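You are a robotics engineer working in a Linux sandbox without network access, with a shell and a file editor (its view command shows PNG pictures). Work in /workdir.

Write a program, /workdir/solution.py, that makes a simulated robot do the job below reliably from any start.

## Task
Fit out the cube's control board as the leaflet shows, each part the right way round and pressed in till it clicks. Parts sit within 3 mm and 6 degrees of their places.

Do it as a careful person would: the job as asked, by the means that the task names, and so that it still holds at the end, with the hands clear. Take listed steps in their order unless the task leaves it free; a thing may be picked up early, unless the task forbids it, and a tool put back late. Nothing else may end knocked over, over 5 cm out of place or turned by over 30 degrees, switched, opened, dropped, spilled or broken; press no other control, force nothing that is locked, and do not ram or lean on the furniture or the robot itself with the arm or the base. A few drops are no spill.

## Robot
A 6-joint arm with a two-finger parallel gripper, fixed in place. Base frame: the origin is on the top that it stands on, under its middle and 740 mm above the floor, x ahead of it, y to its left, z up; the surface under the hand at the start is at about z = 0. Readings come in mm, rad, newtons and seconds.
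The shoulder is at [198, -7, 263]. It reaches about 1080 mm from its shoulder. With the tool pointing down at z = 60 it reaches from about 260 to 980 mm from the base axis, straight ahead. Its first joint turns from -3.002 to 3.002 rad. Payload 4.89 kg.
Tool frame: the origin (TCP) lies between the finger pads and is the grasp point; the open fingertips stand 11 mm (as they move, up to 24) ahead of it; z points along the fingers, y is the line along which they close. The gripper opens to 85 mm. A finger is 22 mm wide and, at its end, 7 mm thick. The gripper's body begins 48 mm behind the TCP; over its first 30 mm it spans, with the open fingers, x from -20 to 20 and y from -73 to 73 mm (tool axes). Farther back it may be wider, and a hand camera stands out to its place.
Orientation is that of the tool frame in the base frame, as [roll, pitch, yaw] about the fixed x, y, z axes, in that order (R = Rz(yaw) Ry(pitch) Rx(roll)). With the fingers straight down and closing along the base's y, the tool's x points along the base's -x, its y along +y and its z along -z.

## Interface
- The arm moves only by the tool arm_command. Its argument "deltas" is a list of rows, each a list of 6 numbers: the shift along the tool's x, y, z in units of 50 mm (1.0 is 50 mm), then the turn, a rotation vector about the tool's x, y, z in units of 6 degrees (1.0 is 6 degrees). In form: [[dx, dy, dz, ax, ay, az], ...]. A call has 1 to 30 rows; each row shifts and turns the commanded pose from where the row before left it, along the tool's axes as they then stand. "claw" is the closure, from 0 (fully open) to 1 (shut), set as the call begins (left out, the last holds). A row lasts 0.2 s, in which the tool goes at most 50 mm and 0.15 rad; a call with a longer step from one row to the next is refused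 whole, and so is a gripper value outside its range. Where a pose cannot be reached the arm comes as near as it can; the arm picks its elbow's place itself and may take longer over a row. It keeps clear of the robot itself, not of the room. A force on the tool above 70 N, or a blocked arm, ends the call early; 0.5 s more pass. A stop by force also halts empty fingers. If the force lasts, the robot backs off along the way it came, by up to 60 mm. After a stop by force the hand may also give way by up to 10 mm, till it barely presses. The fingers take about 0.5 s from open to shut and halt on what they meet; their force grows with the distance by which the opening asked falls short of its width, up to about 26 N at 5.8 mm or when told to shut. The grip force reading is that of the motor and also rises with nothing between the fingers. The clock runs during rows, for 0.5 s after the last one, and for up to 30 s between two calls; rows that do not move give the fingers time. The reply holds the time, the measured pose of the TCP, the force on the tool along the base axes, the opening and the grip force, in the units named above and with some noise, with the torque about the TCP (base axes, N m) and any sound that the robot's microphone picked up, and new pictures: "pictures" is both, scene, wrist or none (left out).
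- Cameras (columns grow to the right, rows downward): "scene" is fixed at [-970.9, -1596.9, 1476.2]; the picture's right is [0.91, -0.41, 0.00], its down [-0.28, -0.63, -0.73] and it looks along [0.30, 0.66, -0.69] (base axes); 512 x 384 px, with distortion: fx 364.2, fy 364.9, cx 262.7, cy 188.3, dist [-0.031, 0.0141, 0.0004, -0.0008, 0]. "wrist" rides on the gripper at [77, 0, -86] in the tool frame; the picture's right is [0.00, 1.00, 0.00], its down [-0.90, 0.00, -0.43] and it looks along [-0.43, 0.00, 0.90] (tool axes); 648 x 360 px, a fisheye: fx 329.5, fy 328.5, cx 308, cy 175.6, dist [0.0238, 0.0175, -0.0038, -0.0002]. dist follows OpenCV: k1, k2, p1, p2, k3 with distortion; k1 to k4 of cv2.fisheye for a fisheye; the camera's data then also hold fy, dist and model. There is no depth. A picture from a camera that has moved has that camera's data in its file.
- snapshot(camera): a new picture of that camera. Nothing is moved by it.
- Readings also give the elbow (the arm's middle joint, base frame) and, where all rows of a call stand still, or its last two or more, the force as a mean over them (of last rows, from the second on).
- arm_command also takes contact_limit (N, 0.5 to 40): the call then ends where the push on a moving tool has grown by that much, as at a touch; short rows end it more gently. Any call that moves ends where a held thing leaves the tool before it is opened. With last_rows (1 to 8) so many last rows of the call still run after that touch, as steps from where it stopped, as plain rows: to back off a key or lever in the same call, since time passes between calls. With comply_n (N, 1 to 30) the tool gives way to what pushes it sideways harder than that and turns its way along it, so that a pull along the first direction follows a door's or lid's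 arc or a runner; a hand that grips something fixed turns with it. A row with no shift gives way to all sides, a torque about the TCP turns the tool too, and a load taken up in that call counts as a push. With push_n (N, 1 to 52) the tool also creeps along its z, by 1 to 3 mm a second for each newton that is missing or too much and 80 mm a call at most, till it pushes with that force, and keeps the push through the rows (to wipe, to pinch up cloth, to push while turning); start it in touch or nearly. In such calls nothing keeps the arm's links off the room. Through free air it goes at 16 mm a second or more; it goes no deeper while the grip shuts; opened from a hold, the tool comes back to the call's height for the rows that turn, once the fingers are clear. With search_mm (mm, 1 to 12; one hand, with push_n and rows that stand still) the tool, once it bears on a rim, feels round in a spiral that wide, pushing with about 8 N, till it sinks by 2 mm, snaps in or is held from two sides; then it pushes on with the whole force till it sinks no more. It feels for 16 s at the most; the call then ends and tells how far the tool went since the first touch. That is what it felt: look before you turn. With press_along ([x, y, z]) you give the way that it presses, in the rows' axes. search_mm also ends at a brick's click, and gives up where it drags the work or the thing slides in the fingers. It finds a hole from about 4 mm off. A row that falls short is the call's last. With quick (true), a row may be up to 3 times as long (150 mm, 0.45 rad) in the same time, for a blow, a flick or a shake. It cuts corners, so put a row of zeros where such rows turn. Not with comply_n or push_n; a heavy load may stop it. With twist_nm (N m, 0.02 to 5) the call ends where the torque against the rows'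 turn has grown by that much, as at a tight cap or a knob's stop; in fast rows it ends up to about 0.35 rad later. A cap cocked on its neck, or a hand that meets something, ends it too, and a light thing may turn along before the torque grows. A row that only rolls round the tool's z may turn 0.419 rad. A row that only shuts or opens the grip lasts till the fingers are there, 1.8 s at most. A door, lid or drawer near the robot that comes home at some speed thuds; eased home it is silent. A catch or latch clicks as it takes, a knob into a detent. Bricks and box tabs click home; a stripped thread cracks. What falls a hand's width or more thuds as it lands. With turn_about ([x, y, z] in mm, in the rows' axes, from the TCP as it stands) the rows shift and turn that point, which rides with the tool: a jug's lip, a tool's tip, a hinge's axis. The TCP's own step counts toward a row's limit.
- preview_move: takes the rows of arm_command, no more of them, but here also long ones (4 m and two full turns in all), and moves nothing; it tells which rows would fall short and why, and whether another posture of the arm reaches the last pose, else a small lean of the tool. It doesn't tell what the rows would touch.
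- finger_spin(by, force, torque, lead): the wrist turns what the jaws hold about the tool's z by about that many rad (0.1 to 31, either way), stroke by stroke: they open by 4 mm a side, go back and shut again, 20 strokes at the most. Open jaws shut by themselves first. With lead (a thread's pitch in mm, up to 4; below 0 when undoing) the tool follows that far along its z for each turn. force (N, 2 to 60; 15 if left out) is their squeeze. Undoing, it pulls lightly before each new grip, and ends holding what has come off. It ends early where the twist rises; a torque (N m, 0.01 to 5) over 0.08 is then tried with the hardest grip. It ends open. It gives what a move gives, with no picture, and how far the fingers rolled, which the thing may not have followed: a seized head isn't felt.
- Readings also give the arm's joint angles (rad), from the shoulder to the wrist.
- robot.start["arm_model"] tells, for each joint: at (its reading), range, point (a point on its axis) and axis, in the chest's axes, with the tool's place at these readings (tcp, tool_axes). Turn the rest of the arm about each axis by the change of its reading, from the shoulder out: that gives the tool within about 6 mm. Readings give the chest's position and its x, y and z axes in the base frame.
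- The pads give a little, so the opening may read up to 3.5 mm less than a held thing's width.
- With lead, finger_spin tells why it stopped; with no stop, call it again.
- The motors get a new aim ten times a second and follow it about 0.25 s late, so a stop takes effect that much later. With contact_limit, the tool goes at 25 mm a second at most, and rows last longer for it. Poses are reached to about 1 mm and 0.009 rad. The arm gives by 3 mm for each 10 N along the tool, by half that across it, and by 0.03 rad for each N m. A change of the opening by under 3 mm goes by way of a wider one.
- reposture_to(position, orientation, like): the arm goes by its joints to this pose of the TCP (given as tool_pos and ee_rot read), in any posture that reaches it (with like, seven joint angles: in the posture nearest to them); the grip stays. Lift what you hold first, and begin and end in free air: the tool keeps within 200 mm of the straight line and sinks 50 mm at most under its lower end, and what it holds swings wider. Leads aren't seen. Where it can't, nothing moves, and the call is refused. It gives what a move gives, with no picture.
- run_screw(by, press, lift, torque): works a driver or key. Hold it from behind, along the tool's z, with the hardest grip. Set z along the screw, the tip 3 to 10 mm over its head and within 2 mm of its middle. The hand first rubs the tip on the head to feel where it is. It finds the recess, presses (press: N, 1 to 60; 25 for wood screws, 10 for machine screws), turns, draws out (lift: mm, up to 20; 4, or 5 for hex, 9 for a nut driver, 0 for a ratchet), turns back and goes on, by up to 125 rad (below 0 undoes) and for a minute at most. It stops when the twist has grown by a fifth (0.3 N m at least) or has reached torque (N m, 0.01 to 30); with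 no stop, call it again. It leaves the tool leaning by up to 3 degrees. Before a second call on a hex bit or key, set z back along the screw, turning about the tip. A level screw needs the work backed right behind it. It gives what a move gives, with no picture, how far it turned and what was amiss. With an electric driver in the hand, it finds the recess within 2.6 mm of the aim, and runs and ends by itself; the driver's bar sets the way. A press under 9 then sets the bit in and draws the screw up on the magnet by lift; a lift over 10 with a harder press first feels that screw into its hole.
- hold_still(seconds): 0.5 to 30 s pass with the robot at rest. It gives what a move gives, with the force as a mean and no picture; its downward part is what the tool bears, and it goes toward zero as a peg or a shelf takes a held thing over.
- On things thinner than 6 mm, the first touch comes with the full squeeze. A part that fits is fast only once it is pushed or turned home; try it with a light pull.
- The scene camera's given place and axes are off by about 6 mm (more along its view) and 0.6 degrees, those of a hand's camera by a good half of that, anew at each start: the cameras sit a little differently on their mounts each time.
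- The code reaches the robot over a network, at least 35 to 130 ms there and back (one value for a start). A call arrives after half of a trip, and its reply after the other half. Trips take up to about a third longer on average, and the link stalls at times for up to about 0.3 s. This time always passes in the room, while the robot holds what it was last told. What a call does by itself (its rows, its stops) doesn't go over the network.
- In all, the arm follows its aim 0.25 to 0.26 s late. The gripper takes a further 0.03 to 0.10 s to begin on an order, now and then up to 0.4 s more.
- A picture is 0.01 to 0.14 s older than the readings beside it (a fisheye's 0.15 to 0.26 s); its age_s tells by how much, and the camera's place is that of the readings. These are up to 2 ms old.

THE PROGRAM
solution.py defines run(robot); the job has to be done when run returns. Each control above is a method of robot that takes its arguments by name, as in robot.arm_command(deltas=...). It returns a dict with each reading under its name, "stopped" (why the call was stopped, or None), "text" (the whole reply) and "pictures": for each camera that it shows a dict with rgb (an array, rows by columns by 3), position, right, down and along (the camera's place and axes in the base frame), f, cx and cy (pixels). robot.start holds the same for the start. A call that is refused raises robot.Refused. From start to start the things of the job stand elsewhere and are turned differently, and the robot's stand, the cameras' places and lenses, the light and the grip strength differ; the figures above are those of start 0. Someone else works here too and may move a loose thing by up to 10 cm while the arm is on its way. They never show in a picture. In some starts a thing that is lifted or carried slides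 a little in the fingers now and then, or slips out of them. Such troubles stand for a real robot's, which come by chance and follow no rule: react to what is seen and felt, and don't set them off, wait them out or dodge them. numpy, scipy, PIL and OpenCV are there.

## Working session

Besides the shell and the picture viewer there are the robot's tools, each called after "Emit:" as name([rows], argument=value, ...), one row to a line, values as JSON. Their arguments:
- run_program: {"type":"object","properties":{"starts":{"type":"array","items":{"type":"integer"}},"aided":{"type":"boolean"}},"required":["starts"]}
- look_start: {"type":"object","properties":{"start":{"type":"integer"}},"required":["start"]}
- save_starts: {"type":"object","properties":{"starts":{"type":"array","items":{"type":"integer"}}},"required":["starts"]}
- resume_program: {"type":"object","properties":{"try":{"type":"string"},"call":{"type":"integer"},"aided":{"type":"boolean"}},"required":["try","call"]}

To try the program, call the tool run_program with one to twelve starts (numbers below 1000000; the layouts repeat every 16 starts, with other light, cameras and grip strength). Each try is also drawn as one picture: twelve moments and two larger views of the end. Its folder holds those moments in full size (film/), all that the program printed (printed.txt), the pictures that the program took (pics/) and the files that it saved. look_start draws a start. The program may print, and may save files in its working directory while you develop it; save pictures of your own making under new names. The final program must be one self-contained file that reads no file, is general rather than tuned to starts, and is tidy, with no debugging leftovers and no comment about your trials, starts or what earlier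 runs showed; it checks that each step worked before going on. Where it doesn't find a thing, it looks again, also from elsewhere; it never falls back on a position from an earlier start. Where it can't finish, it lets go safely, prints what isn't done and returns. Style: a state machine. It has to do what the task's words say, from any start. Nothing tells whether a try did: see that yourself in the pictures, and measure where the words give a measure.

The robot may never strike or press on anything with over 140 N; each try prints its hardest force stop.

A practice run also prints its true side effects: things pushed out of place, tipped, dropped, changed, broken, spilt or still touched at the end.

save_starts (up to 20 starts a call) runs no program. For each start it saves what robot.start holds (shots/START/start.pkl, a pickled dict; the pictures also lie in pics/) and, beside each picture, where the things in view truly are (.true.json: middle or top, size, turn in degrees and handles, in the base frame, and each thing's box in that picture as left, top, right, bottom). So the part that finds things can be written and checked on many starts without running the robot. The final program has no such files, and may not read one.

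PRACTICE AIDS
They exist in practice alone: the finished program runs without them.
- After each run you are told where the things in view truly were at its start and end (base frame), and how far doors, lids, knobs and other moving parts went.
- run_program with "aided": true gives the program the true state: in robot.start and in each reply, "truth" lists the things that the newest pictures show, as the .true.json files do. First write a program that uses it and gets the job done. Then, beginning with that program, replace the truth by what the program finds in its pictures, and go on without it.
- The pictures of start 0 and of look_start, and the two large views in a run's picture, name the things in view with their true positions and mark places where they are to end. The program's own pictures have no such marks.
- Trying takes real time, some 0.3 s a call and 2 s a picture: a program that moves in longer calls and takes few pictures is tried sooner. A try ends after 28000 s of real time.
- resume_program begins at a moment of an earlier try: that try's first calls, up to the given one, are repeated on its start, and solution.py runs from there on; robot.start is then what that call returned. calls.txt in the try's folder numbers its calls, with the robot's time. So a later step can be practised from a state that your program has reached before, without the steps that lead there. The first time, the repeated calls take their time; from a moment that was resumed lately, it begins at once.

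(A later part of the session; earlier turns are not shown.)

```bash
cd /workdir; cat src/90_job.py
```

```text
# ----------------------------------------------------------------------------- the state machine

STIFFNESS = 2.7  # N for each mm that the arm gives
PATIENCE, LAST_PATIENCE = 16, 22  # the setbacks after which a place is put off, and given up


class Job:
    """Each state is a method that does one step, checks it and returns the next state."""

    def __init__(self, robot):
        self.arm, self.scene = Arm(robot), Scene()
        self.random = np.random.default_rng(0)
        self.overviews, self.close_ups, self.leads, self.trail, self.last_route = [], [], [], [], []
        self.setbacks, self.patience, self.tight = Counter(), PATIENCE, TIGHT
        self.cells = self.unseen = self.place = self.part = self.plan = self.held = None
        self.to_socket, self.inspections, self.doubted = False, 0, []
        self.leeway = 38.  # how far the board may still be slid
        self.stage = self.orient  # the state to go on with after a setback

    def run(self):
        state = self.stage
        while state:
            try:
                state = state()
            except Exception as setback:  # also a refused call or a picture that can't be fitted: the hand is made safe first
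                print(f'{state.__name__}: {setback}')
                self.setbacks[self.place] += 1
                state = self.recover if self.setbacks[self.place] < self.patience + 5 else self.finish

    # ---- moves that several states use

    def room(self):
        return Room(self.scene, self.arm.joints, self.part, self.tight)

    def hand(self, opening=None):
        """The outline of the hand, at its widest on the way to this opening, and of what it holds."""
        outline = hand_outline(min(round(max(self.arm.opening, opening or 0)), 85))
        return outline if self.held is None else np.vstack([outline, apply(self.held, self.part.kind.points)])

    def travel(self, find_route, **options):
        """Takes a route through free air; where there is none from here, the empty hand first goes back the way it came."""
        def any_route():
            return find_route(self.room(), False) or find_route(self.room(), True)

        arm, route = self.arm, any_route()
        if route is None and self.last_route and self.held is None:
            reached = np.argmin([length((tool - arm.tool)[:3, 3]) + angle_between(tool, arm.tool) for tool in self.last_route])
            way_back, self.last_route = self.last_route[:max(reached, 1)][::-1], []
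            arm.move(way_back)
            route = any_route()
        if route is None:
            raise NoWay('there is no free way')
        self.last_route = [arm.tool] + route
        arm.move(route, **options)

    def view(self, tools, costs):
        """Takes a picture from the best of these poses."""
        opening = 85 if self.held is None else None
        self.travel(lambda room, cramped: room.route_to_best(tools, costs, self.hand(opening), cramped), opening=opening, look=True)
        return self.arm.picture

    def view_of(self, point, radius, distance, earlier=()):
        return self.view(*self.room().close_views(point, radius, distance, earlier))

    def approach(self, access, opening=None, look=True):
        """Goes through free air to where an access begins."""
        goal, hand, laden = joints_for(shifted(*access.way[0]) @ access.tool, access.flip), self.hand(opening), self.held is not None
        self.travel(lambda room, cramped: room.route(goal, hand, cramped, laden), opening=opening, look=look)
        if self.arm.joints[4] * access.flip < 0:
            raise Setback('the wrist is bent the wrong way')

    def descend(self, access, tool, height):
        """Follows an access, ready to stop at a touch, till this high above the tool pose."""
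        for shift in [*access.way[1:-2], height * UP]:
            self.trail.append(self.arm.tool)
            if self.arm.move([shifted(*shift) @ tool], step=5, limit=6):
                raise Touch('the hand met something on its way down')

    def withdraw(self, look=False):
        """Goes straight up, and back into free air the way that the hand came."""
        trail, self.trail = self.trail[::-1], []
        rise = (trail[0] - self.arm.tool)[2, 3] if trail else self.room().floor - apply(self.arm.tool, self.hand())[:, 2].min()
        if trail or look or rise > 3:
            self.arm.move([shifted(z=max(rise, 0)) @ self.arm.tool] + trail, step=20, look=look)

    def lose_part(self, point):
        """Forgets where the part was, and marks the table round the point where it was last as worth a look."""
        self.scene.loose = [part for part in self.scene.loose if part is not self.part]
        self.held, self.leads, self.close_ups = None, [point * (1, 1, 0) + 15 * UP] * 3, []
        self.unseen = np.maximum(self.unseen, 4 * np.exp(-(length(self.cells[:, :2] - point[:2]) / 150) ** 2))

    def leave_part(self):
        """Notes the part as lying loose about where the hand has left it."""
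        self.part.doubt, self.part.area, self.close_ups = 3, np.inf, []
        self.scene.loose = [part for part in self.scene.loose if part is not self.part] + [self.part]

    def again(self, state, cost=.5):
        """The state, unless the place has had too many tries."""
        self.setbacks[self.place] += cost
        return state if self.setbacks[self.place] < self.patience else self.choose

    def overview(self):
        """Takes a picture of as much of the unseen table as can be had; None if there is nothing left to see."""
        def share_seen(picture):
            return scene.in_sight(picture, self.cells) * np.clip((680 - length(self.cells - picture.eye)) / 200, 0, .9)

        scene, arm, tools = self.scene, self.arm, []
        for cell in self.random.choice(self.cells, 1200, p=self.unseen / self.unseen.sum()):
            slant = twisted((0, 0, 0), (*self.random.normal(0, .35, 2), 0)) @ turned('z', self.random.uniform(0, 360))
            tools.append(shifted(*cell) @ slant @ POINTING_DOWN @ turned('y', 18) @ shifted(*-CAMERA[:3, 3]))
            tools[-1][:3, 3] += self.random.uniform(250, 520) * slant[:3, 2]
        room, tools = self.room(), np.array(tools)
        free = np.min([room.pose_costs(tools, flip, 85, -8) for flip in FLIPS], 0) < 4
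        tools = tools[free & (apply_each(tools, hand_outline(85))[..., 2].min(1) > room.floor)][:120]
        sights = (Picture(arm.picture.data, arm.lens, arm.balance, tool, posture_for(tool), 85) for tool in tools)
        gains = np.array([self.unseen @ share_seen(sight) for sight in sights])
        if gains.max(initial=0) < 1.5:
            return None
        picture = self.view(tools, 15 * (1 - gains / gains.max()))
        self.unseen *= 1 - share_seen(picture)
        return picture

    def take_in(self, picture, lost=None):
        if self.scene.holder is not None:
            follow_holder(self.scene, picture)
        recheck_parts(self.scene, picture, self.part)
        spot_parts(self.scene, picture, lost)

    def follow_board(self):
        """Brings the board's pose up to date from the latest picture or, if it has been moved, from a wider view."""
        def in_hand():
            return self.part if self.held is None else Part(self.part.kind, self.arm.tool @ self.held)

        scene, views = self.scene, []
        board = track_board(scene, self.arm.picture, scene.board, in_hand())
        while board is None and len(views) < 3:
            views.append(self.view_of(scene.board[:3, 3], 100, 260, views))
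            board = track_board(scene, views[-1], find_board(views[-1])[0], in_hand(), rough=True)
        if board is None:
            raise Setback('the board is not to be seen')
        before, scene.board = scene.board, board
        if length((board - before)[:3, 3]) > 4:
            scene.loose = [part for part in scene.loose if part is self.part or not scene.on_board(part.middle, 5)]

    # ---- the states

    def orient(self):
        """Finds the table, and with it the wall, in the fixed camera's picture."""
        robot, scene = self.arm.robot, self.scene
        reply = robot.snapshot(camera='scene') if self.setbacks else robot.start
        scene.table = find_table(reply['pictures']['scene'])
        if scene.table is None:
            raise Setback('the table is not to be seen')
        cells = square(scene.table[:3, 3], 720, 20, 8).reshape(-1, 3)
        self.cells = cells[scene.on_table(cells, 20) & (STAND.gaps(cells) > 40)]
        self.unseen, self.stage = np.where(scene.on_table(self.cells, 90), 1, .3), self.survey
        return self.stage

    def survey(self):
        """Looks over the table from high up till the board and the leaflet are known."""
        self.withdraw()
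        scene, picture = self.scene, self.overview()
        if picture is None or len(self.overviews) > 20:
            self.unseen[:] = 1
            raise Setback('the board or the leaflet is not to be seen')
        if not self.overviews:
            self.arm.balance[:] = colour_balance(picture, self.cells)
        self.overviews.append((picture, *find_board(picture)))
        pictures, boards, scores = zip(*self.overviews)
        if self.unseen.mean() > .16 and len(pictures) < 6 or max(scores) < .5:
            return self.survey
        scene.table, scene.board = fit_table(scene, pictures), boards[np.argmax(scores)]
        scene.leaflet = find_leaflet(scene, pictures)
        self.stage = self.survey if scene.leaflet is None else self.calibrate
        return self.stage

    def calibrate(self):
        """Looks at the board from four sides to learn how the camera sits."""
        scene, self.close_ups = self.scene, []
        for x, y in ((-50, 10), (50, -10), (-50, -10), (50, 10)):
            self.close_ups.append(self.view_of(apply(scene.board, (x, y, BOARD_TOP)), 60, 185, self.close_ups))
        board = calibrate_lens(scene, self.close_ups)
        if board is None:
            scene.board = find_board(self.close_ups[-1])[0]
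            raise Setback('the views of the board do not agree')
        scene.board, self.stage = board, self.take_stock
        return self.stage

    def take_stock(self):
        """Notes exactly where the leaflet, the holder and the loose parts are."""
        scene, overviews, pictures = self.scene, [picture for picture, _, _ in self.overviews], self.close_ups
        leaflet, scene.holder = find_leaflet(scene, overviews + pictures), find_holder(scene, overviews)
        if leaflet is not None:
            scene.leaflet = leaflet
        if scene.holder is not None:
            with contextlib.suppress(NoWay):
                pictures.append(self.view_of(scene.holder[:3, 3], 50, 250))
                scene.holder = fit_holder(scene.holder, pictures[-1])
        for picture in overviews + pictures:
            self.take_in(picture)
        self.stage = self.choose
        return self.stage

    def choose(self):
        """Takes the next place of the leaflet's order, and a part for it."""
        def drawback(part):
            return (30 * self.setbacks[part] + 200 * max(.45 - part.quality, 0)
                    - scene.room_round(part) - 90 * scene.on_board(part.middle))

        scene, self.part = self.scene, None
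        self.place = next((place for place in PLACES if place not in scene.filled and self.setbacks[place] < self.patience), None)
        if self.place is None:
            last_round, self.patience = self.patience == LAST_PATIENCE, LAST_PATIENCE
            return self.inspect if last_round else self.choose
        parts = [part for part in scene.loose if part.kind is self.place.kind]
        if self.leads or not parts:
            return self.search
        self.part, self.close_ups = min(parts, key=drawback), []
        return self.make_room

    def make_room(self):
        """Slides the board a little if the socket lies too near the robot's stand or the leaflet."""
        arm, scene, before = self.arm, self.scene, self.scene.board
        access, push = plan_board_slide(Room(scene, arm.joints, tight=self.tight), self.place, self.leeway)
        if access is NO_ACCESS:
            return self.look
        self.approach(access, 0)
        self.follow_board()
        if length((scene.board - before)[:3, 3]) < 4 and length((arm.tool - access.tool)[:3, 3] - access.way[0]) < 5:
            self.descend(access, access.tool, 0)
            arm.move([shifted(*push) @ access.tool], step=2.5, limit=20)
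            slid = max(self.leeway - length((arm.tool - access.tool)[:3, 3] - push), 0)
            scene.board, self.leeway = shifted(*slid * unit(push)) @ scene.board, self.leeway - slid
            arm.move([access.tool], step=8)
            self.withdraw()
            self.view_of(scene.board[:3, 3], 100, 230)
            self.follow_board()
        return self.again(self.make_room, 2)

    def search(self):
        """Looks for a part of the wanted kind: first where one was lost, then wherever the table is least known."""
        kind, known = self.place.kind, list(self.scene.loose)
        if self.leads:
            lead = self.leads.pop()
            picture = self.view_of(lead, 50, 240, self.close_ups)
            self.close_ups.append(picture)
            if self.scene.on_board(lead, 20):
                self.follow_board()
        else:
            picture = self.overview()
        if picture is None or self.unseen.mean() < .01 and not self.leads:
            self.unseen[:], self.leads = 1, [apply(self.scene.board, (x, 0, BOARD_TOP)) for x in (-70, 70, -70, 70)]
            self.scene.false_leads.clear()
            self.setbacks[self.place] += 3
        if picture is None:
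            raise Setback(f'no {kind.name} is to be seen')
        self.take_in(picture, kind)
        if any(part.kind is kind and all(length(part.middle - other.middle) > 8 for other in known) for part in self.scene.loose):
            self.leads = []
        return self.choose

    def look(self):
        """Sees from close by how the part lies; from three sides, unless it lies free on the table and all went well so far."""
        scene, part = self.scene, self.part
        self.close_ups.append(self.view_of(part.middle, part.kind.shape.radius, 175, self.close_ups))
        if scene.on_board(part.middle, 20):
            self.follow_board()
        wanted = 3 if not self.locate() else 2 if self.setbacks[part] else 1
        if len(self.close_ups) < wanted:
            return self.look
        place = scene.socket_holding(part)
        if place and not part.jammed:
            self.place = place
            scene.loose.remove(part)
            return self.press
        return self.make_plan

    def locate(self):
        """Fits the part to its close-ups and tells whether it lies free; one that isn't there is forgotten."""
        scene, part, self.close_ups = self.scene, self.part, self.close_ups[-4:]
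        found, picture = locate_part(scene, part, self.close_ups), self.close_ups[-1]
        if found.quality > min(.05 * len(self.close_ups), .15) - .02 and not scene.is_fitted(found):
            part.pose, part.doubt, part.quality, part.area = found.pose, found.doubt, max(found.quality, part.quality), found.area
        elif found.quality > -.2 and len(self.close_ups) == 1:
            return False
        elif part.quality < .3:
            scene.loose.remove(part)
            scene.false_leads.append(part.middle)
            self.part = None
        else:
            self.lose_part(part.middle)
        self.take_in(picture)
        if part not in scene.loose:
            raise Setback(f'the {part.kind.name} is not where it was seen')
        return scene.lies_free(found, part)

    def make_plan(self):
        self.plan, self.to_socket = plan_transfer(self.room(), self.part, self.place)
        return self.nudge if self.plan is NO_PLAN or self.setbacks[self.part] % 4 == 3 else self.pick

    def nudge(self):
        """Pushes a part that can't be grasped to where the fingers have room."""
        arm, part = self.arm, self.part
        access, push = plan_nudge(self.room(), part, self.random)
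        if access is NO_ACCESS:
            self.setbacks[self.place] += 2
            raise Setback(f'the {part.kind.name} cannot be reached where it lies')
        self.setbacks[part] = 0
        self.approach(access, 0, look=False)
        self.descend(access, access.tool, 0)
        arm.move([shifted(*push) @ access.tool], step=2, limit=5)
        part.pose = shifted(*(arm.tool - access.tool)[:2, 3] * .8) @ part.pose
        self.leave_part()
        arm.move([access.tool], step=8)
        self.withdraw()
        return self.again(self.look, 1)

    def pick(self):
        arm, part, grasp, access = self.arm, self.part, self.plan.grasp, self.plan.pick
        self.approach(access, access.opening)
        planned = part.pose
        if not still_there(self.scene, part, arm.picture, 4):
            self.close_ups = []
            return self.again(self.look)
        self.close_ups.append(arm.picture)
        self.locate()
        if not same_pose(part.kind, part.pose, planned, 2, 5):
            return self.again(self.make_plan)
        tool = part.pose @ inverse(planned) @ access.tool
        self.descend(access, tool, 4)
        if grasp.height or apply(part.pose, part.kind.points)[:, 2].min() > 1:
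            arm.move([tool], step=1.2, limit=3)
        else:
            arm.move([shifted(z=-2) @ tool], step=.6, limit=2)
            arm.shift(UP * (max(arm.force[2], 0) / STIFFNESS + max(1.2 - lean_of(tool) / 35, .4)))  # the tips advance as they close
        if abs(arm.tool - tool)[2, 3] > 2:
            raise Setback('the fingers did not get down beside the part')
        arm.move([], opening=0)
        if not -3.5 < arm.opening - grasp.width < 1.8:
            raise Setback('the fingers did not close on the part')
        self.scene.loose.remove(part)
        self.held, part.jammed, arm.latched = between_pads(part.kind, inverse(arm.tool) @ part.pose), False, False
        return self.lever if part.wedged else self.lift

    def lever(self):
        """Tips a part slowly out of the pocket that it is wedged in, while the table keeps the holder level."""
        tipped = self.plan.drop.tool @ self.held
        self.arm.move([part_way(self.part.pose, tipped, share) @ inverse(self.held) for share in np.linspace(0, 1, 140)], limit=20)
        self.part.pose, self.to_socket = self.arm.tool @ self.held, True
        self.trail = [shifted(*shift) @ self.arm.tool for shift in self.plan.drop.way[:-1]]
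        return self.lift

    def lift(self):
        """Lifts the part, and feels that it came along and that the holder didn't."""
        arm, part, trail = self.arm, self.part, self.trail
        self.withdraw()
        self.check_hold()
        levered, part.wedged = part.wedged, self.scene.beside(self.scene.holder, HOLDER, part.middle) < 0 and arm.weigh() > .7
        if not part.wedged:
            return self.carry if self.to_socket and not levered else self.set_down
        self.trail = trail
        arm.move(trail + [part.pose @ inverse(self.held)], step=3, limit=12)
        self.let_go(self.plan.pick.opening)
        self.leave_part()
        self.withdraw()
        return self.again(self.look, 1)

    def check_hold(self):
        if self.arm.opening < self.plan.grasp.width - 3.5:
            raise Setback('the part has left the fingers')

    def grasp_now(self):
        return self.plan.grasp._replace(tool=inverse(self.held))

    def carry(self):
        """Brings the part over its socket, and sees whether the board and the part are still where they were."""
        scene, kind, steady = self.scene, self.part.kind, False
        for _ in range(4):
            planned = scene.seated_pose(self.place)
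            self.approach(self.plan.drop)
            self.check_hold()
            picture, slide = self.arm.picture, slide_in_hand(kind, self.held, self.arm.picture)
            self.held = self.held @ shifted(z=-slide)
            if slide > 5:
                raise Setback('the part has slid too far in the fingers')
            if not steady:
                self.follow_board()
            steady = same_pose(kind, planned, scene.seated_pose(self.place), 4, 3)
            if steady and picture is self.arm.picture:
                return self.insert
            self.plan = self.plan._replace(drop=socket_site(self.room(), self.place).access(self.plan.grasp, self.plan.drop.flip))
            if self.plan.drop is NO_ACCESS:
                break
        raise Setback('the socket cannot be reached with the part held like this')

    def insert(self):
        """Feels for the socket's mouth with light strokes, each where it is likeliest to be, and pushes the part in."""
        arm, kind, access = self.arm, self.part.kind, self.plan.drop
        rim = shifted(z=kind.travel) @ self.scene.seated_pose(self.place)
        at_rim = min((rim @ turn @ inverse(self.held) for turn in kind.turns), key=lambda tool: angle_between(tool, access.tool))
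        self.descend(access, at_rim, 4)
        offsets, force = square((0, 0), 2.5, .25, 0).reshape(-1, 3), 12 if kind.stiff else 8
        belief, fits = (1 + length(offsets) ** 2) ** -2, np.exp(-(cdist(offsets, offsets) / .7) ** 2)
        for stroke in range(8):
            aim = shifted(*offsets[(fits @ belief).argmax()]) @ at_rim
            arm.move([shifted(z=1.5) @ aim, shifted(z=1 - kind.travel - force / STIFFNESS) @ aim], step=1, limit=force)
            depth = (at_rim - arm.tool)[2, 3]
            if arm.latched and kind.stiff:  # a module clicks a little before it is right down
                arm.shift(-UP * 9, step=1, limit=16)
            if arm.latched or depth > max(3.5 - .6 * stroke, 1.7):
                return self.release
            belief *= 1 - .9 * np.exp(-(length((offsets - (arm.tool - at_rim)[:3, 3])[:, :2]) / .7) ** 2)
            arm.shift(UP * (max(depth, 0) + 1.5 + arm.force[2] / STIFFNESS))
        raise Setback(f'the {kind.name} does not enter its socket')

    def let_go(self, opening):
        """Takes the load off the fingers and opens them."""
        arm = self.arm
        if arm.force[2] > 4:
            arm.shift(UP * (arm.force[2] - 2.5) / STIFFNESS)
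        self.part.pose, self.held = arm.tool @ self.held, None
        arm.move([], opening=opening)

    def release(self):
        self.let_go(self.plan.drop.opening)
        self.withdraw(look=not self.arm.latched)
        if not self.arm.latched and not stands_in_socket(self.scene, self.place, self.arm.picture):
            raise Setback(f'the {self.part.kind.name} does not stand in its socket')
        return self.tick_off if self.arm.latched else self.press

    def set_down(self):
        """Lays the part on the table, where it can be grasped anew."""
        arm, part, access = self.arm, self.part, self.plan.drop
        if self.to_socket:
            access = plan_set_down(self.room(), part.kind, self.grasp_now())
        if access is NO_ACCESS:
            raise Setback('there is no spot to lay the part on')
        self.to_socket = True
        self.approach(access, look=False)
        with contextlib.suppress(Touch):  # a part that has slid in the fingers reaches the table early
            self.descend(access, access.tool, 8)
            arm.move([shifted(z=-5) @ access.tool], step=.6, limit=2)
        self.let_go(access.opening)
        self.leave_part()
        self.withdraw()
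        return self.again(self.look)

    def press(self):
        """Feels that the part is in its socket, and presses it home with the shut fingertips, no harder than it takes."""
        arm, kind, access = self.arm, self.place.kind, plan_press(self.room(), self.place)
        if access is NO_ACCESS:
            raise Setback('there is no room to press the part home')
        self.approach(access, 0, look=False)
        self.part.jammed, arm.latched = True, False
        self.descend(access, access.tool, kind.travel + 1)
        for force in (4, 36, 40, 40) if kind.stiff else (3, 12, 20, 30):
            arm.move([shifted(z=-force / STIFFNESS - 2) @ access.tool], step=1.2, limit=force)
            height = (arm.tool - access.tool)[2, 3]
            if arm.latched or not -2.5 < height < kind.travel - .5:
                break
        self.withdraw()
        if not arm.latched and not -2.5 < height < .7:
            raise Setback(f'the {kind.name} does not click home')
        return self.tick_off

    def tick_off(self):
        self.scene.filled.add(self.place)
        self.tight = TIGHT
        print(f'The {self.place.kind.name} is in.')
        return self.choose

    def recover(self):
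        """Gets the hand empty and into free air, and keeps track of the part."""
        arm, scene = self.arm, self.scene
        self.setbacks[self.part] += self.part is not None
        if arm.fell_short:
            self.tight = min(self.tight + 4, ROOMY)
        if self.held is not None:
            arm.move([])
            if arm.latched:
                return self.release
            if arm.opening < 3:
                self.lose_part((arm.tool @ self.held)[:3, 3])
        elif arm.shut and arm.opening > 3:
            arm.move([], opening=arm.opening + 6)
        elif self.part and self.part not in scene.loose and not self.leads:
            self.leave_part()
        self.withdraw()
        return self.stage if self.held is None else self.set_down

    def inspect(self):
        """Looks over the board once more; a part that may have come loose is pressed again."""
        scene, pictures = self.scene, []
        self.inspections += 1
        if self.inspections == 1:
            for x in (-60, 60, -60, 60):
                pictures.append(self.view_of(apply(scene.board, (x, 0, BOARD_TOP)), 70, 230, pictures))
                self.follow_board()
            for place in scene.filled:
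                corners = apply(scene.seated_pose(place), place.kind.shape.corners)
                verdicts = [stands_in_socket(scene, place, picture) for picture in pictures if picture.shows(corners).all()]
                if verdicts and not any(verdicts) or self.arm.clicks < len(scene.filled):
                    self.doubted.append(place)
        if not self.doubted:
            return self.finish
        self.place = self.doubted.pop()
        self.part = Part(self.place.kind, scene.seated_pose(self.place))
        scene.filled.remove(self.place)
        return self.press

    def finish(self):
        """Lets go of whatever is still held, lifts the hand clear and tells what isn't done."""
        arm = self.arm
        try:
            if self.held is not None:
                arm.shift(-UP * (apply(arm.tool, self.hand())[:, 2].min() + 3), step=3, limit=3)
                self.let_go(arm.opening + 8)
            self.withdraw()
        except (Setback, arm.robot.Refused) as setback:
            print(f'finish: {setback}')
        left = [place.kind.name for place in PLACES if place not in self.scene.filled]
        print('Not fitted: ' + ', '.join(left) if left else 'The board is fitted out.')


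def run(robot):
    Job(robot).run()
```

```bash
cd /workdir; cat src/30_body.py src/60_room.py src/80_arm.py
```

```text
# ------------------------------------------------------------------------------- the robot's body

SHOULDER = np.array([60., 0., 263.])
UPPER_ARM, FOREARM, SIDESTEP, WRIST, HAND = 425., 392., 134., 100., 242.
JOINT_LOW = np.array([-2.6, -1.0, .25, -1.12, -2.75, -3.0])
JOINT_HIGH = np.array([2.8, 1.9, 2.83, 4.73, 2.75, 3.0])
CAMERA = shifted(77, 0, -86) @ turned('y', -25.5) @ turned('z', 90)
PLATE = box('black', 266, 345, 68, 100, 17, -39.5)
MAST_PLACE, MAST_RADIUS = np.array([-85., -168.]), 28
STAND = Shape(PLATE, rod('black', 225, 0, 68), rod('black', 2 * MAST_RADIUS, 100, 1200, *MAST_PLACE))
MAST_CENTRES = np.array([(*MAST_PLACE, z) for z in range(100, 700, 25)])


def arm_points(joints):
    """Elbow, forearm's end and wrist, and the axes of the last three joints, for one or many postures."""
    base, shoulder, elbow, first, second, _ = np.moveaxis(np.asarray(joints), -1, 0)[..., None]
    ahead = np.cos(base) * (1, 0, 0) + np.sin(base) * (0, 1, 0)
    side = np.cos(base) * (0, 1, 0) - np.sin(base) * (1, 0, 0)
    at_elbow = SHOULDER + UPPER_ARM * (np.sin(shoulder) * ahead + np.cos(shoulder) * UP)
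    at_end = at_elbow + FOREARM * (np.sin(shoulder + elbow) * ahead + np.cos(shoulder + elbow) * UP)
    pitch = shoulder + elbow - first
    back = np.sin(pitch) * UP - np.cos(pitch) * ahead
    along = np.cos(second) * side - np.sin(second) * (np.sin(pitch) * ahead + np.cos(pitch) * UP)
    return at_elbow, at_end, at_end + SIDESTEP * side - WRIST * back, side, back, along


def tool_pose(joints):
    _, _, wrist, _, back, along = arm_points(joints)
    roll = np.asarray(joints)[..., 5:]
    x = np.cos(roll) * back + np.sin(roll) * np.cross(along, back)
    pose = np.zeros(roll.shape[:-1] + (4, 4))
    pose[..., :3, :] = np.stack([x, np.cross(along, x), along, wrist + HAND * along], -1)
    pose[..., 3, 3] = 1
    return pose


def joints_for(pose, flip):
    """Joint angles for one or many tool poses, with the wrist bent one way (1) or the other (-1); NaN if none."""
    along, x = pose[..., :3, 2], pose[..., :3, 0]
    wrist = pose[..., :3, 3] - HAND * along - SHOULDER
    with np.errstate(invalid='ignore', divide='ignore'):
        base = (np.arctan2(wrist[..., 1], wrist[..., 0]) - np.arcsin(SIDESTEP / length(wrist[..., :2])) + np.pi) % (2 * np.pi) - np.pi
        ahead = np.stack([np.cos(base), np.sin(base), 0 * base], -1)
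        second = flip * np.arccos(along[..., 1] * ahead[..., 0] - along[..., 0] * ahead[..., 1])
        pitch = np.arctan2(-flip * (along * ahead).sum(-1), -flip * along[..., 2])
        out, height = (wrist * ahead).sum(-1) - WRIST * np.cos(pitch), wrist[..., 2] + WRIST * np.sin(pitch)
        elbow = np.arccos((out ** 2 + height ** 2 - UPPER_ARM ** 2 - FOREARM ** 2) / (2 * UPPER_ARM * FOREARM))
        shoulder = np.arctan2(out, height) - np.arctan2(FOREARM * np.sin(elbow), UPPER_ARM + FOREARM * np.cos(elbow))
        first = (shoulder + elbow - pitch + 1.9 - .6 * flip) % (2 * np.pi) - 1.9 + .6 * flip
    back = np.sin(pitch)[..., None] * UP - np.cos(pitch)[..., None] * ahead
    roll = np.arctan2(-(back * pose[..., :3, 1]).sum(-1), (back * x).sum(-1))
    return np.stack([base, shoulder, elbow, first, second, roll], -1)


def within_range(joints):
    """Whether the joints are within their ranges, the wrist isn't straight and the upper arm is on the near side of the mast."""
    base, shoulder, _, _, second, _ = np.moveaxis(joints, -1, 0)
    return ((joints > JOINT_LOW) & (joints < JOINT_HIGH)).all(-1) & (abs(second) > .35) & ((base < 2) | (shoulder > .1))


def posture_for(pose):
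    joints = joints_for(pose, 1)
    return joints if within_range(joints) else joints_for(pose, -1)


# The links as rows of balls: base column, shoulder, upper arm, elbow, forearm and three wrist links.
LINKS = ([72] * 4, [72] * 2, [58] * 3 + [50] * 4 + [58] * 2, [66] * 2, [68, 62, 50] + [46] * 6, [52] * 3, [54] * 3, [50] * 4)
LINK_RADII = np.concatenate(LINKS).astype(float)
LINK_INDEX = np.repeat(np.arange(len(LINKS)), [len(link) for link in LINKS])


def link_centres(joints):
    elbow, end, wrist, side, back, along = arm_points(joints)
    shoulder = np.broadcast_to(SHOULDER, side.shape)
    spans = ((shoulder - 140 * UP, shoulder + 10 * UP), (shoulder + 80 * side, shoulder + 150 * side),
             (shoulder + 138 * side, elbow + 138 * side), (elbow + 150 * side, elbow + 75 * side),
             (elbow + 7 * side, end + 7 * side), (end - 12 * side, end + 90 * side),
             (end + SIDESTEP * side + 24 * back, wrist - 15 * back), (wrist - 20 * along, wrist + 100 * along))
    return np.concatenate([np.linspace(a, b, len(link), axis=-2) for (a, b), link in zip(spans, LINKS)], -2)


def fingertip(opening):
    """How far the fingertips stand ahead of the TCP."""
    return np.sqrt(57.5 ** 2 - (opening / 2 - 5.7) ** 2) - 33.2


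def finger_solids(opening):
    """Pads, their brackets and the linkage of both fingers, in the tool frame."""
    tip, half = fingertip(opening), opening / 2
    pieces = [(11, half, half + 7.5, tip - 37.5, tip), (7.5, half + 7, half + 13, tip - 30, tip - 5.5),
              (7.5, half + 7, half + 16, tip - 40, tip - 9), (13.5, half + 1, half + 20, tip - 52, tip - 36),
              (19.5, half + 1, half + 15, tip - 56, tip - 38)]
    for share in (0, .33, .67, 1):
        y, z = half + 25.5 + share * (30 - .85 * half), tip - 51 - share * (13 + tip + .5 * half)
        pieces.append((13.5, y - 7, y + 6.5, z - 9, z + 6))
        y, z = half + 7.5 + share * (5.7 - half), tip - 52 - share * (22 + tip)
        pieces.append((19.5, y - 7, y + 7, z - 7, z + 7))
    return [box('black', 2 * x, outer - inner, bottom, top, 0, side * (inner + outer) / 2)
            for x, inner, outer, bottom, top in pieces for side in (1, -1)]


PALM = (box('black', 76, 86, -140, -76), box('black', 20, 54, -130, -78, -44), box('black', 66, 36, -122, -80, 64))


@functools.lru_cache(maxsize=None)
def hand_balls(opening):
    """Points all over the hand, in the tool frame, each with the room that it is to be given."""
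    fingers = finger_solids(opening)
    points = np.vstack([surface_points(solid, 4.5) for solid in fingers[:6]]
                       + [surface_points(solid, 14) for solid in fingers[6:] + list(PALM)])
    return points, np.clip((fingertip(opening) - 12 - points[:, 2]) / 14, 0, 6)


@functools.lru_cache(maxsize=None)
def hand_outline(opening):
    """Fewer points of the hand, for the way through free air."""
    fingers = finger_solids(opening)
    return np.vstack([surface_points(solid, 30) for solid in fingers[:2] + fingers[6:12] + fingers[18:20] + list(PALM)])


def self_gaps(joints, hand):
    """The least room between the robot's own pieces, for each posture with its points of the hand."""
    def between(points, radii, links):
        balls = centres[:, links]
        squares = (points ** 2).sum(-1)[..., None] + (balls ** 2).sum(-1)[:, None] - 2 * points @ balls.swapaxes(1, 2)
        return ((np.sqrt(abs(squares)) - LINK_RADII[links]).min(-1) - radii).min(-1)

    centres, moving, wrist = link_centres(joints), slice(9, None), LINK_INDEX >= 5  # the first balls always clear the stand
    return np.min([(STAND.gaps(centres[:, moving]) - LINK_RADII[moving]).min(-1), STAND.gaps(hand).min(-1),
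                   between(centres[:, wrist], LINK_RADII[wrist], LINK_INDEX <= 2), between(hand, 0, LINK_INDEX <= 4)], 0)


# ------------------------------------------------------------------------------- keeping clear

CLEAR_HEIGHT, ABOVE_LEAFLET = 52., 290.
TIGHT, ROOMY = 7., 24.  # the least and the wanted room between the arm and itself, the leaflet or the wall
FLIPS = (1, -1)
Access = namedtuple('Access', 'cost tool flip opening way')  # way: shifts of the tool, from free air down to none
NO_ACCESS = Access(np.inf, None, None, None, None)


def hand_directions(leans, step):
    """Tool orientations all round the vertical, upright and leaning to all sides."""
    tilts = [np.eye(4)] + [turned('z', side) @ turned('x', lean) @ turned('z', -side) for lean in leans for side in range(0, 360, 45)]
    return np.array([tilt @ turned('z', yaw) @ POINTING_DOWN for tilt in tilts for yaw in range(0, 360, step)])


class Room:
    """The free space in a scene, and the ways through it for an arm that now has these joint angles."""

    def __init__(self, scene, joints, without=None, tight=TIGHT):
        self.scene, self.joints, self.tight = scene, joints, tight
        self.floor, self.off_wall = (ABOVE_LEAFLET, 50) if scene.leaflet is None else (CLEAR_HEIGHT, 10)
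        self.hub = (SHOULDER + 480 * unit((apply(scene.table, (0, -100, 0)) - SHOULDER) * (1, 1, 0))) * (1, 1, 0)
        self.things = [thing for thing in scene.things(without) if thing[0] not in (BOARD, LEAFLET)]
        if scene.board is not None:
            self.things += [(Shape(*BOARD.solids[:2]), scene.board, 0)]
            self.things += [(place.kind.socket, scene.socket_pose(place), 0) for place in PLACES]
        self.middles = np.reshape([apply(pose, shape.middle) for shape, pose, _ in self.things], (-1, 3))
        self.radii = np.array([shape.radius + doubt for shape, _, doubt in self.things])

    def arm_gaps(self, joints, hand):
        """For each posture, the least room to the robot itself, the table, the leaflet and the wall."""
        centres, hand = link_centres(joints), apply_each(tool_pose(joints), hand)
        points, radii = np.hstack([centres, hand]), np.r_[LINK_RADII, np.zeros(hand.shape[1])]
        gaps = TABLE_SIZE[1] / 2 - self.off_wall - apply(inverse(self.scene.table), points)[..., 1]
        if self.scene.leaflet is not None:
            gaps = np.minimum(gaps, LEAFLET.gaps(apply(inverse(self.scene.leaflet), points)) - 3)
        return np.min([self_gaps(joints, hand), (gaps - radii).min(1), (centres[..., 2] - LINK_RADII).min(1) - 25], 0)

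    def things_gap(self, points, radii, reach=5.):
        """The least room between balls and the things on the table, as far as it is less than reach."""
        low = points[:, 2] - radii < CLEAR_HEIGHT
        points, radii, least = points[low], radii[low], reach
        near = cdist(self.middles, points) < self.radii[:, None] + radii + reach
        for index in np.flatnonzero(near.any(1)):
            (shape, pose, doubt), these = self.things[index], near[index]
            least = min(least, (shape.gaps(apply(inverse(pose), points[these])) - radii[these]).min() - doubt)
        return least

    def pose_costs(self, tools, flip, opening, slack=0.):
        """How awkward each tool pose is for the arm; infinite where it can't be taken."""
        joints, costs = joints_for(tools, flip), np.full(tools.shape[:-2], np.inf)
        usable = within_range(joints)
        if usable.any():
            joints = joints[usable]
            gaps = slack + np.concatenate([self.arm_gaps(joints[i:i + 200], hand_outline(opening)) for i in range(0, len(joints), 200)])
            spare = np.minimum(joints - JOINT_LOW, JOINT_HIGH - joints).min(1)
            costs[usable] = (np.where(gaps < self.tight, np.inf, (np.maximum(ROOMY - gaps, 0) / 6) ** 2) + np.maximum(1 - spare / .08, 0)
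                             + (lean_of(tools[usable]) / 42) ** 2 + .3 * (flip < 0) + (flip * self.joints[4] < 0))
        return costs

    def access(self, tool, flip, width, plays, level, load=None, straight=3.):
        """How the hand gets to a pose by a thing of this width that rests on this level, opened by one of plays."""
        points, radii = hand_balls(width)
        points = apply(tool, points)
        if (points[:, 2] - radii).min() < -.3:
            return NO_ACCESS
        free = abs(points[:, 2] - level - 1) > 1.4
        shut_gap, options = self.things_gap(points[free], radii[free]), []
        for play in plays if shut_gap > 1 else ():
            points, radii = hand_balls(min(width + play, 85))
            points = apply(tool, points)
            free = abs(points[:, 2] - level - 1) > 1.4
            gap = min(shut_gap, self.things_gap(points[free], radii[free]))
            if gap > 1:
                options.append(((1.6 / gap) ** 2 + .6 * (plays[0] / play - 1), min(width + play, 85)))
            if gap == shut_gap:
                break
        if not options:
            return NO_ACCESS
        cost, opening = min(options)
        points, radii = hand_balls(opening)
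        if load is not None:
            points, radii = np.vstack([points, load]), np.r_[radii, np.zeros(len(load))]
        rise, first = max(CLEAR_HEIGHT - level, 12) * UP, straight * UP
        aside = unit((.2 * unit(tool[:3, 3]) - tool[:3, 2]) * (1, 1, 0))
        for out in (0, 45, 100):
            way = [rise + out * aside, first + out * aside, first, 0 * UP] if out else [rise, first, 0 * UP]
            tools = np.array([shifted(*shift) @ tool for a, b in zip(way, way[1:]) for shift in np.linspace(a, b, 4)])
            awkward = self.pose_costs(tools, flip, opening).max()
            if awkward < np.inf and (not out or min(self.things_gap(apply(pose, points), radii) for pose in tools[1:-4]) > .8):
                return Access(cost + awkward + out / 50, tool, flip, opening, way)
        return NO_ACCESS

    def stretch(self, start, end, hand):
        """The tool poses of a direct move between two postures, or None if it isn't free."""
        count = int(max(length(np.subtract(*tool_pose([start, end])[:, :3, 3])) / 40, abs(end - start).sum() / .14)) + 2
        postures = np.linspace(start, end, count)
        options = [postures]
        if start[4] * end[4] > 0:
            tools = tool_pose(postures)
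            tools[:, :3, 3] = np.linspace(tools[0, :3, 3], tools[-1, :3, 3], count)
            level = joints_for(tools, np.sign(start[4]))
            if within_range(level[1:-1]).all() and abs(np.diff(level, axis=0)).max() < .25:
                options.insert(0, level)
        elif not np.allclose(np.delete(start, 4), np.delete(end, 4)):
            return None
        for postures in options:
            tools, gaps = tool_pose(postures), self.arm_gaps(postures, hand)
            heights = apply_each(tools, hand)[..., 2].min(1)
            if gaps.min() > min(ROOMY, gaps[0], gaps[-1]) - 1 and heights.min() > min(self.floor, heights[0], heights[-1]) - 4:
                return list(tools)

    def open_posture(self, flip, roll, swing=0.):
        """A posture high over the open table, where the wrist can bend over."""
        base = joints_for(shifted(*self.hub) @ POINTING_DOWN, 1)[0]
        return np.array([base + swing, 0, 1.9, 1.9 - np.pi / 2, .5 * flip, roll])

    def stopovers(self, start, goal):
        """Postures to go by: above both ends, nearer to the open table, and high over it."""
        for joints in (start, goal):
            tool, flip = tool_pose(joints), np.sign(joints[4])
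            for share, rise in ((0, 20), (0, 70), (0, 150), (0, 290), (.3, 15), (.4, 110), (1, 50), (1, 260)):
                pose = shifted(*share * (self.hub - tool[:3, 3]) * (1, 1, 0) + rise * UP) @ tool
                yield joints_for(pose, flip)
                yield np.r_[joints_for(shifted(*pose[:3, 3]) @ POINTING_DOWN, flip)[:5], joints[5]]
            for swing in (0, -.4, .4):
                yield self.open_posture(flip, (start[5] + goal[5]) / 2, swing)

    def way_out(self, joints, hand):
        """Postures that lead by short steps from a cramped one toward the open table, with as much room as can be had."""
        random, aim = np.random.default_rng(0), self.open_posture(np.sign(joints[4]), joints[5])
        for haste in range(30, 130, 3):
            steps = np.vstack([joints, random.normal(joints, .05, (200, 6))])
            heights = apply_each(tool_pose(steps), hand)[..., 2].min(1) - self.floor
            gaps = np.minimum(self.arm_gaps(steps, hand), ROOMY + np.minimum(heights, 0))
            usable = within_range(steps) & (gaps >= min(self.tight, gaps[0])) & (heights >= min(heights[0], 0))
            steps = steps[usable][np.argsort((haste * length(steps - aim) - gaps)[usable])]
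            joints = next((step for step in steps if self.stretch(joints, step, hand)), joints)
            yield joints

    def elbow_room(self, points):
        """How far points on the table are from the things, the leaflet, the robot's stand and the table's edge."""
        scene = self.scene
        edge = (TABLE_SIZE / 2 - abs(apply(inverse(scene.table), points)[..., :2])).min(-1)
        tall = np.minimum(STAND.gaps(points + 70 * UP), LEAFLET.gaps(apply(inverse(scene.leaflet), points)))
        return np.min([edge / 2, tall / 2] + [shape.gaps(apply(inverse(pose), points)) for shape, pose, _ in self.things], 0)

    def clutter_between(self, places):
        """For each two places, how much of the straight way between them doesn't lead over bare table."""
        cells = square(self.scene.table[:3, 3], 750, 10, 5)
        cluttered, ways = self.elbow_room(cells) < 22, np.linspace(places[:, None], places, 40)
        column, row, _ = np.moveaxis(np.clip((ways - cells[0, 0]) / 10 + .5, 0, len(cells) - 1).astype(int), -1, 0)
        return cluttered[row, column].mean(0) * length(places[:, None] - places)

    def bypasses(self, joints):
        """Postures like this one over the bare table round it."""
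        tool = tool_pose(joints)
        tools = np.array([shifted(*far * turned('z', side)[:3, 0]) @ tool for far in (70, 130, 230) for side in range(0, 360, 30)])
        return joints_for(tools[self.elbow_room(tools[:, :3, 3] * (1, 1, 0)) > 25], np.sign(joints[4]))

    def route(self, goal, hand, cramped=False, laden=False):
        """The tool poses of the shortest free way to a posture, or None. A load is kept over bare table where that can be."""
        stops = [*self.stopovers(self.joints, goal), *(self.bypasses(goal) if laden else ())]
        stops = np.array([joints for joints in stops if within_range(joints)] + [goal])
        stops = stops[(self.arm_gaps(stops, hand) > ROOMY - 6) & (apply_each(tool_pose(stops), hand)[..., 2].min(1) > self.floor - 3)]
        nodes = np.vstack([self.joints, goal, stops, *(step for end in (self.joints, goal) if cramped for step in self.way_out(end, hand))])
        places, ways = tool_pose(nodes)[:, :3, 3], {}
        efforts = cdist(nodes, nodes, 'cityblock') + cdist(places, places) / 300 + .1 + (self.clutter_between(places) / 30 if laden else 0)
        queue = [(0, 0, 0, 0)]
        while queue and 1 not in ways:
            _, spent, node, before = heapq.heappop(queue)
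            tools = None if node in ways else self.stretch(nodes[before], nodes[node], hand)
            if tools:
                ways[node] = ways[before] + tools[1:] if node else []
                for other in set(range(len(nodes))) - set(ways):
                    total = spent + efforts[node, other]
                    heapq.heappush(queue, (total + min(efforts[other] + efforts[1]), total, other, node))
        return ways.get(1)

    def route_to_best(self, tools, costs, hand, cramped=False):
        """The way to the cheapest of these tool poses that can be reached, or None."""
        costs = np.where(apply_each(tools, hand)[..., 2].min(1) < self.floor, np.inf, costs)
        tools, costs = tools[costs < np.inf], costs[costs < np.inf]
        joints = np.vstack([joints_for(tools, flip) for flip in FLIPS])
        costs = np.concatenate([costs + self.pose_costs(tools, flip, 85, -8) for flip in FLIPS])
        costs += np.nan_to_num(abs(joints - self.joints).sum(1)) / 8
        for index in np.argsort(costs)[:6]:
            route = self.route(joints[index], hand, cramped) if costs[index] < np.inf else None
            if route:
                return route

    def close_views(self, point, radius, distance, earlier=()):
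        """Tool poses that show what is round a point from a slant, with costs; best from other sides than earlier."""
        sight = turned('y', -30)[:3, 2]
        tools = np.vstack([shifted(*point) @ hand_directions((20, 40, 60), 20) @ shifted(*-CAMERA[:3, 3] - far * distance * sight)
                           for far in (1, 1.25, 1.6)])
        lines = (tools @ CAMERA)[:, :3, 3] - point
        ways = lines / length(lines)[:, None]
        costs = 4 * (length(lines) / distance - 1) + ((np.degrees(np.arcsin(ways[:, 2])) - 56) / 20) ** 2
        for picture in earlier:
            costs += 3 * np.exp(-(length(ways - unit(picture.eye - point)) / .5) ** 2)
        shares = np.linspace(.1, .9, 12)
        passed = point + lines[:, None] * shares[:, None]
        hidden = np.minimum(STAND.gaps(passed), LEAFLET.gaps(apply(inverse(self.scene.leaflet), passed))) / (radius * (1 - shares) + 3)
        return tools, np.where((hidden.min(1) < .1) | (ways[:, 2] < .45), np.inf, costs + 8 * np.maximum(1 - hidden.min(1), 0))


# ------------------------------------------------------------------------------ moving the arm

class Setback(Exception):
    """A step didn't have the effect that it should have had."""


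class NoWay(Setback):
    """The arm can't get to where it should go."""


class Touch(Setback):
    """The hand, or what it holds, met something sooner than was planned."""


class Arm:
    """The robot's controls and its latest readings."""

    def __init__(self, robot):
        self.robot, self.lens, self.balance = robot, np.zeros(10), np.ones(3, F32)
        self.shut, self.latched, self.clicks = False, False, 0
        self.read(robot.start)

    def read(self, reply):
        self.tool = shifted(*reply['tool_pos'])
        self.tool[:3, :3] = Rotation.from_euler('xyz', reply['ee_rot']).as_matrix()
        readings = np.delete(reply['joint angles'], 2)
        joints = joints_for(self.tool, np.sign(readings[4]))
        self.joints = joints if abs(joints - readings).max() < .1 else readings
        self.opening, self.force = reply['grip_width'], np.array(reply.get('mean force', reply['ft_force']))
        self.stopped, self.fell_short = reply['stopped'], any(key.startswith('out of reach') for key in reply)
        heard = str(reply.get('heard', ''))
        if 'snap' in heard or 'pop' in heard:
            self.latched = heard.rfind('snap') > heard.rfind('pop')
            self.clicks += heard.count('snap') - heard.count('pop')
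        if 'wrist' in reply['pictures']:
            self.picture = Picture(reply['pictures']['wrist'], self.lens, self.balance, self.tool, self.joints, self.opening)

    def rows_along(self, tools, step):
        rows, here = [], self.tool
        for tool in tools:
            change, here = inverse(here) @ tool, tool
            turn = Rotation.from_matrix(change[:3, :3]).as_rotvec()
            count = int(max(length(change[:3, 3]) / step, length(turn) / .148)) + 1
            for i in range(count):
                shift = Rotation.from_rotvec(-turn * i / count).apply(change[:3, 3])
                rows.append((np.r_[shift / 50, np.degrees(turn) / 6] / count).tolist())
        return rows

    def move(self, tools, step=48., limit=None, opening=None, look=False):
        """Goes through these poses, step mm to a row. With a limit (N) it stops at a touch, and tells whether it did."""
        tools, options = list(tools), {}
        if limit:
            options['contact_limit'] = float(limit)
        if opening is not None:
            options['claw'], self.shut = float(np.clip(1 - opening / 85, 0, 1)), opening == 0
        while True:
            count = max(n for n in range(min(len(tools), 28) + 1) if len(self.rows_along(tools[:n], step)) <= 28)
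            rows, tools = self.rows_along(tools[:max(count, 1)], step)[:28], tools[count:]
            if not tools and (look or not rows):
                rows += [[0.] * 6] * 2
            self.read(self.robot.arm_command(deltas=rows, pictures='wrist' if look and not tools else 'none', **options))
            if self.fell_short or self.stopped and not (limit and 'as much as was asked' in self.stopped):
                raise Setback(self.stopped or 'the arm fell short of a pose')
            if self.stopped or not tools:
                return bool(self.stopped)

    def shift(self, vector, **options):
        return self.move([shifted(*vector) @ self.tool], **options)

    def weigh(self):
        self.read(self.robot.hold_still(seconds=1))
        return -self.force[2]
```

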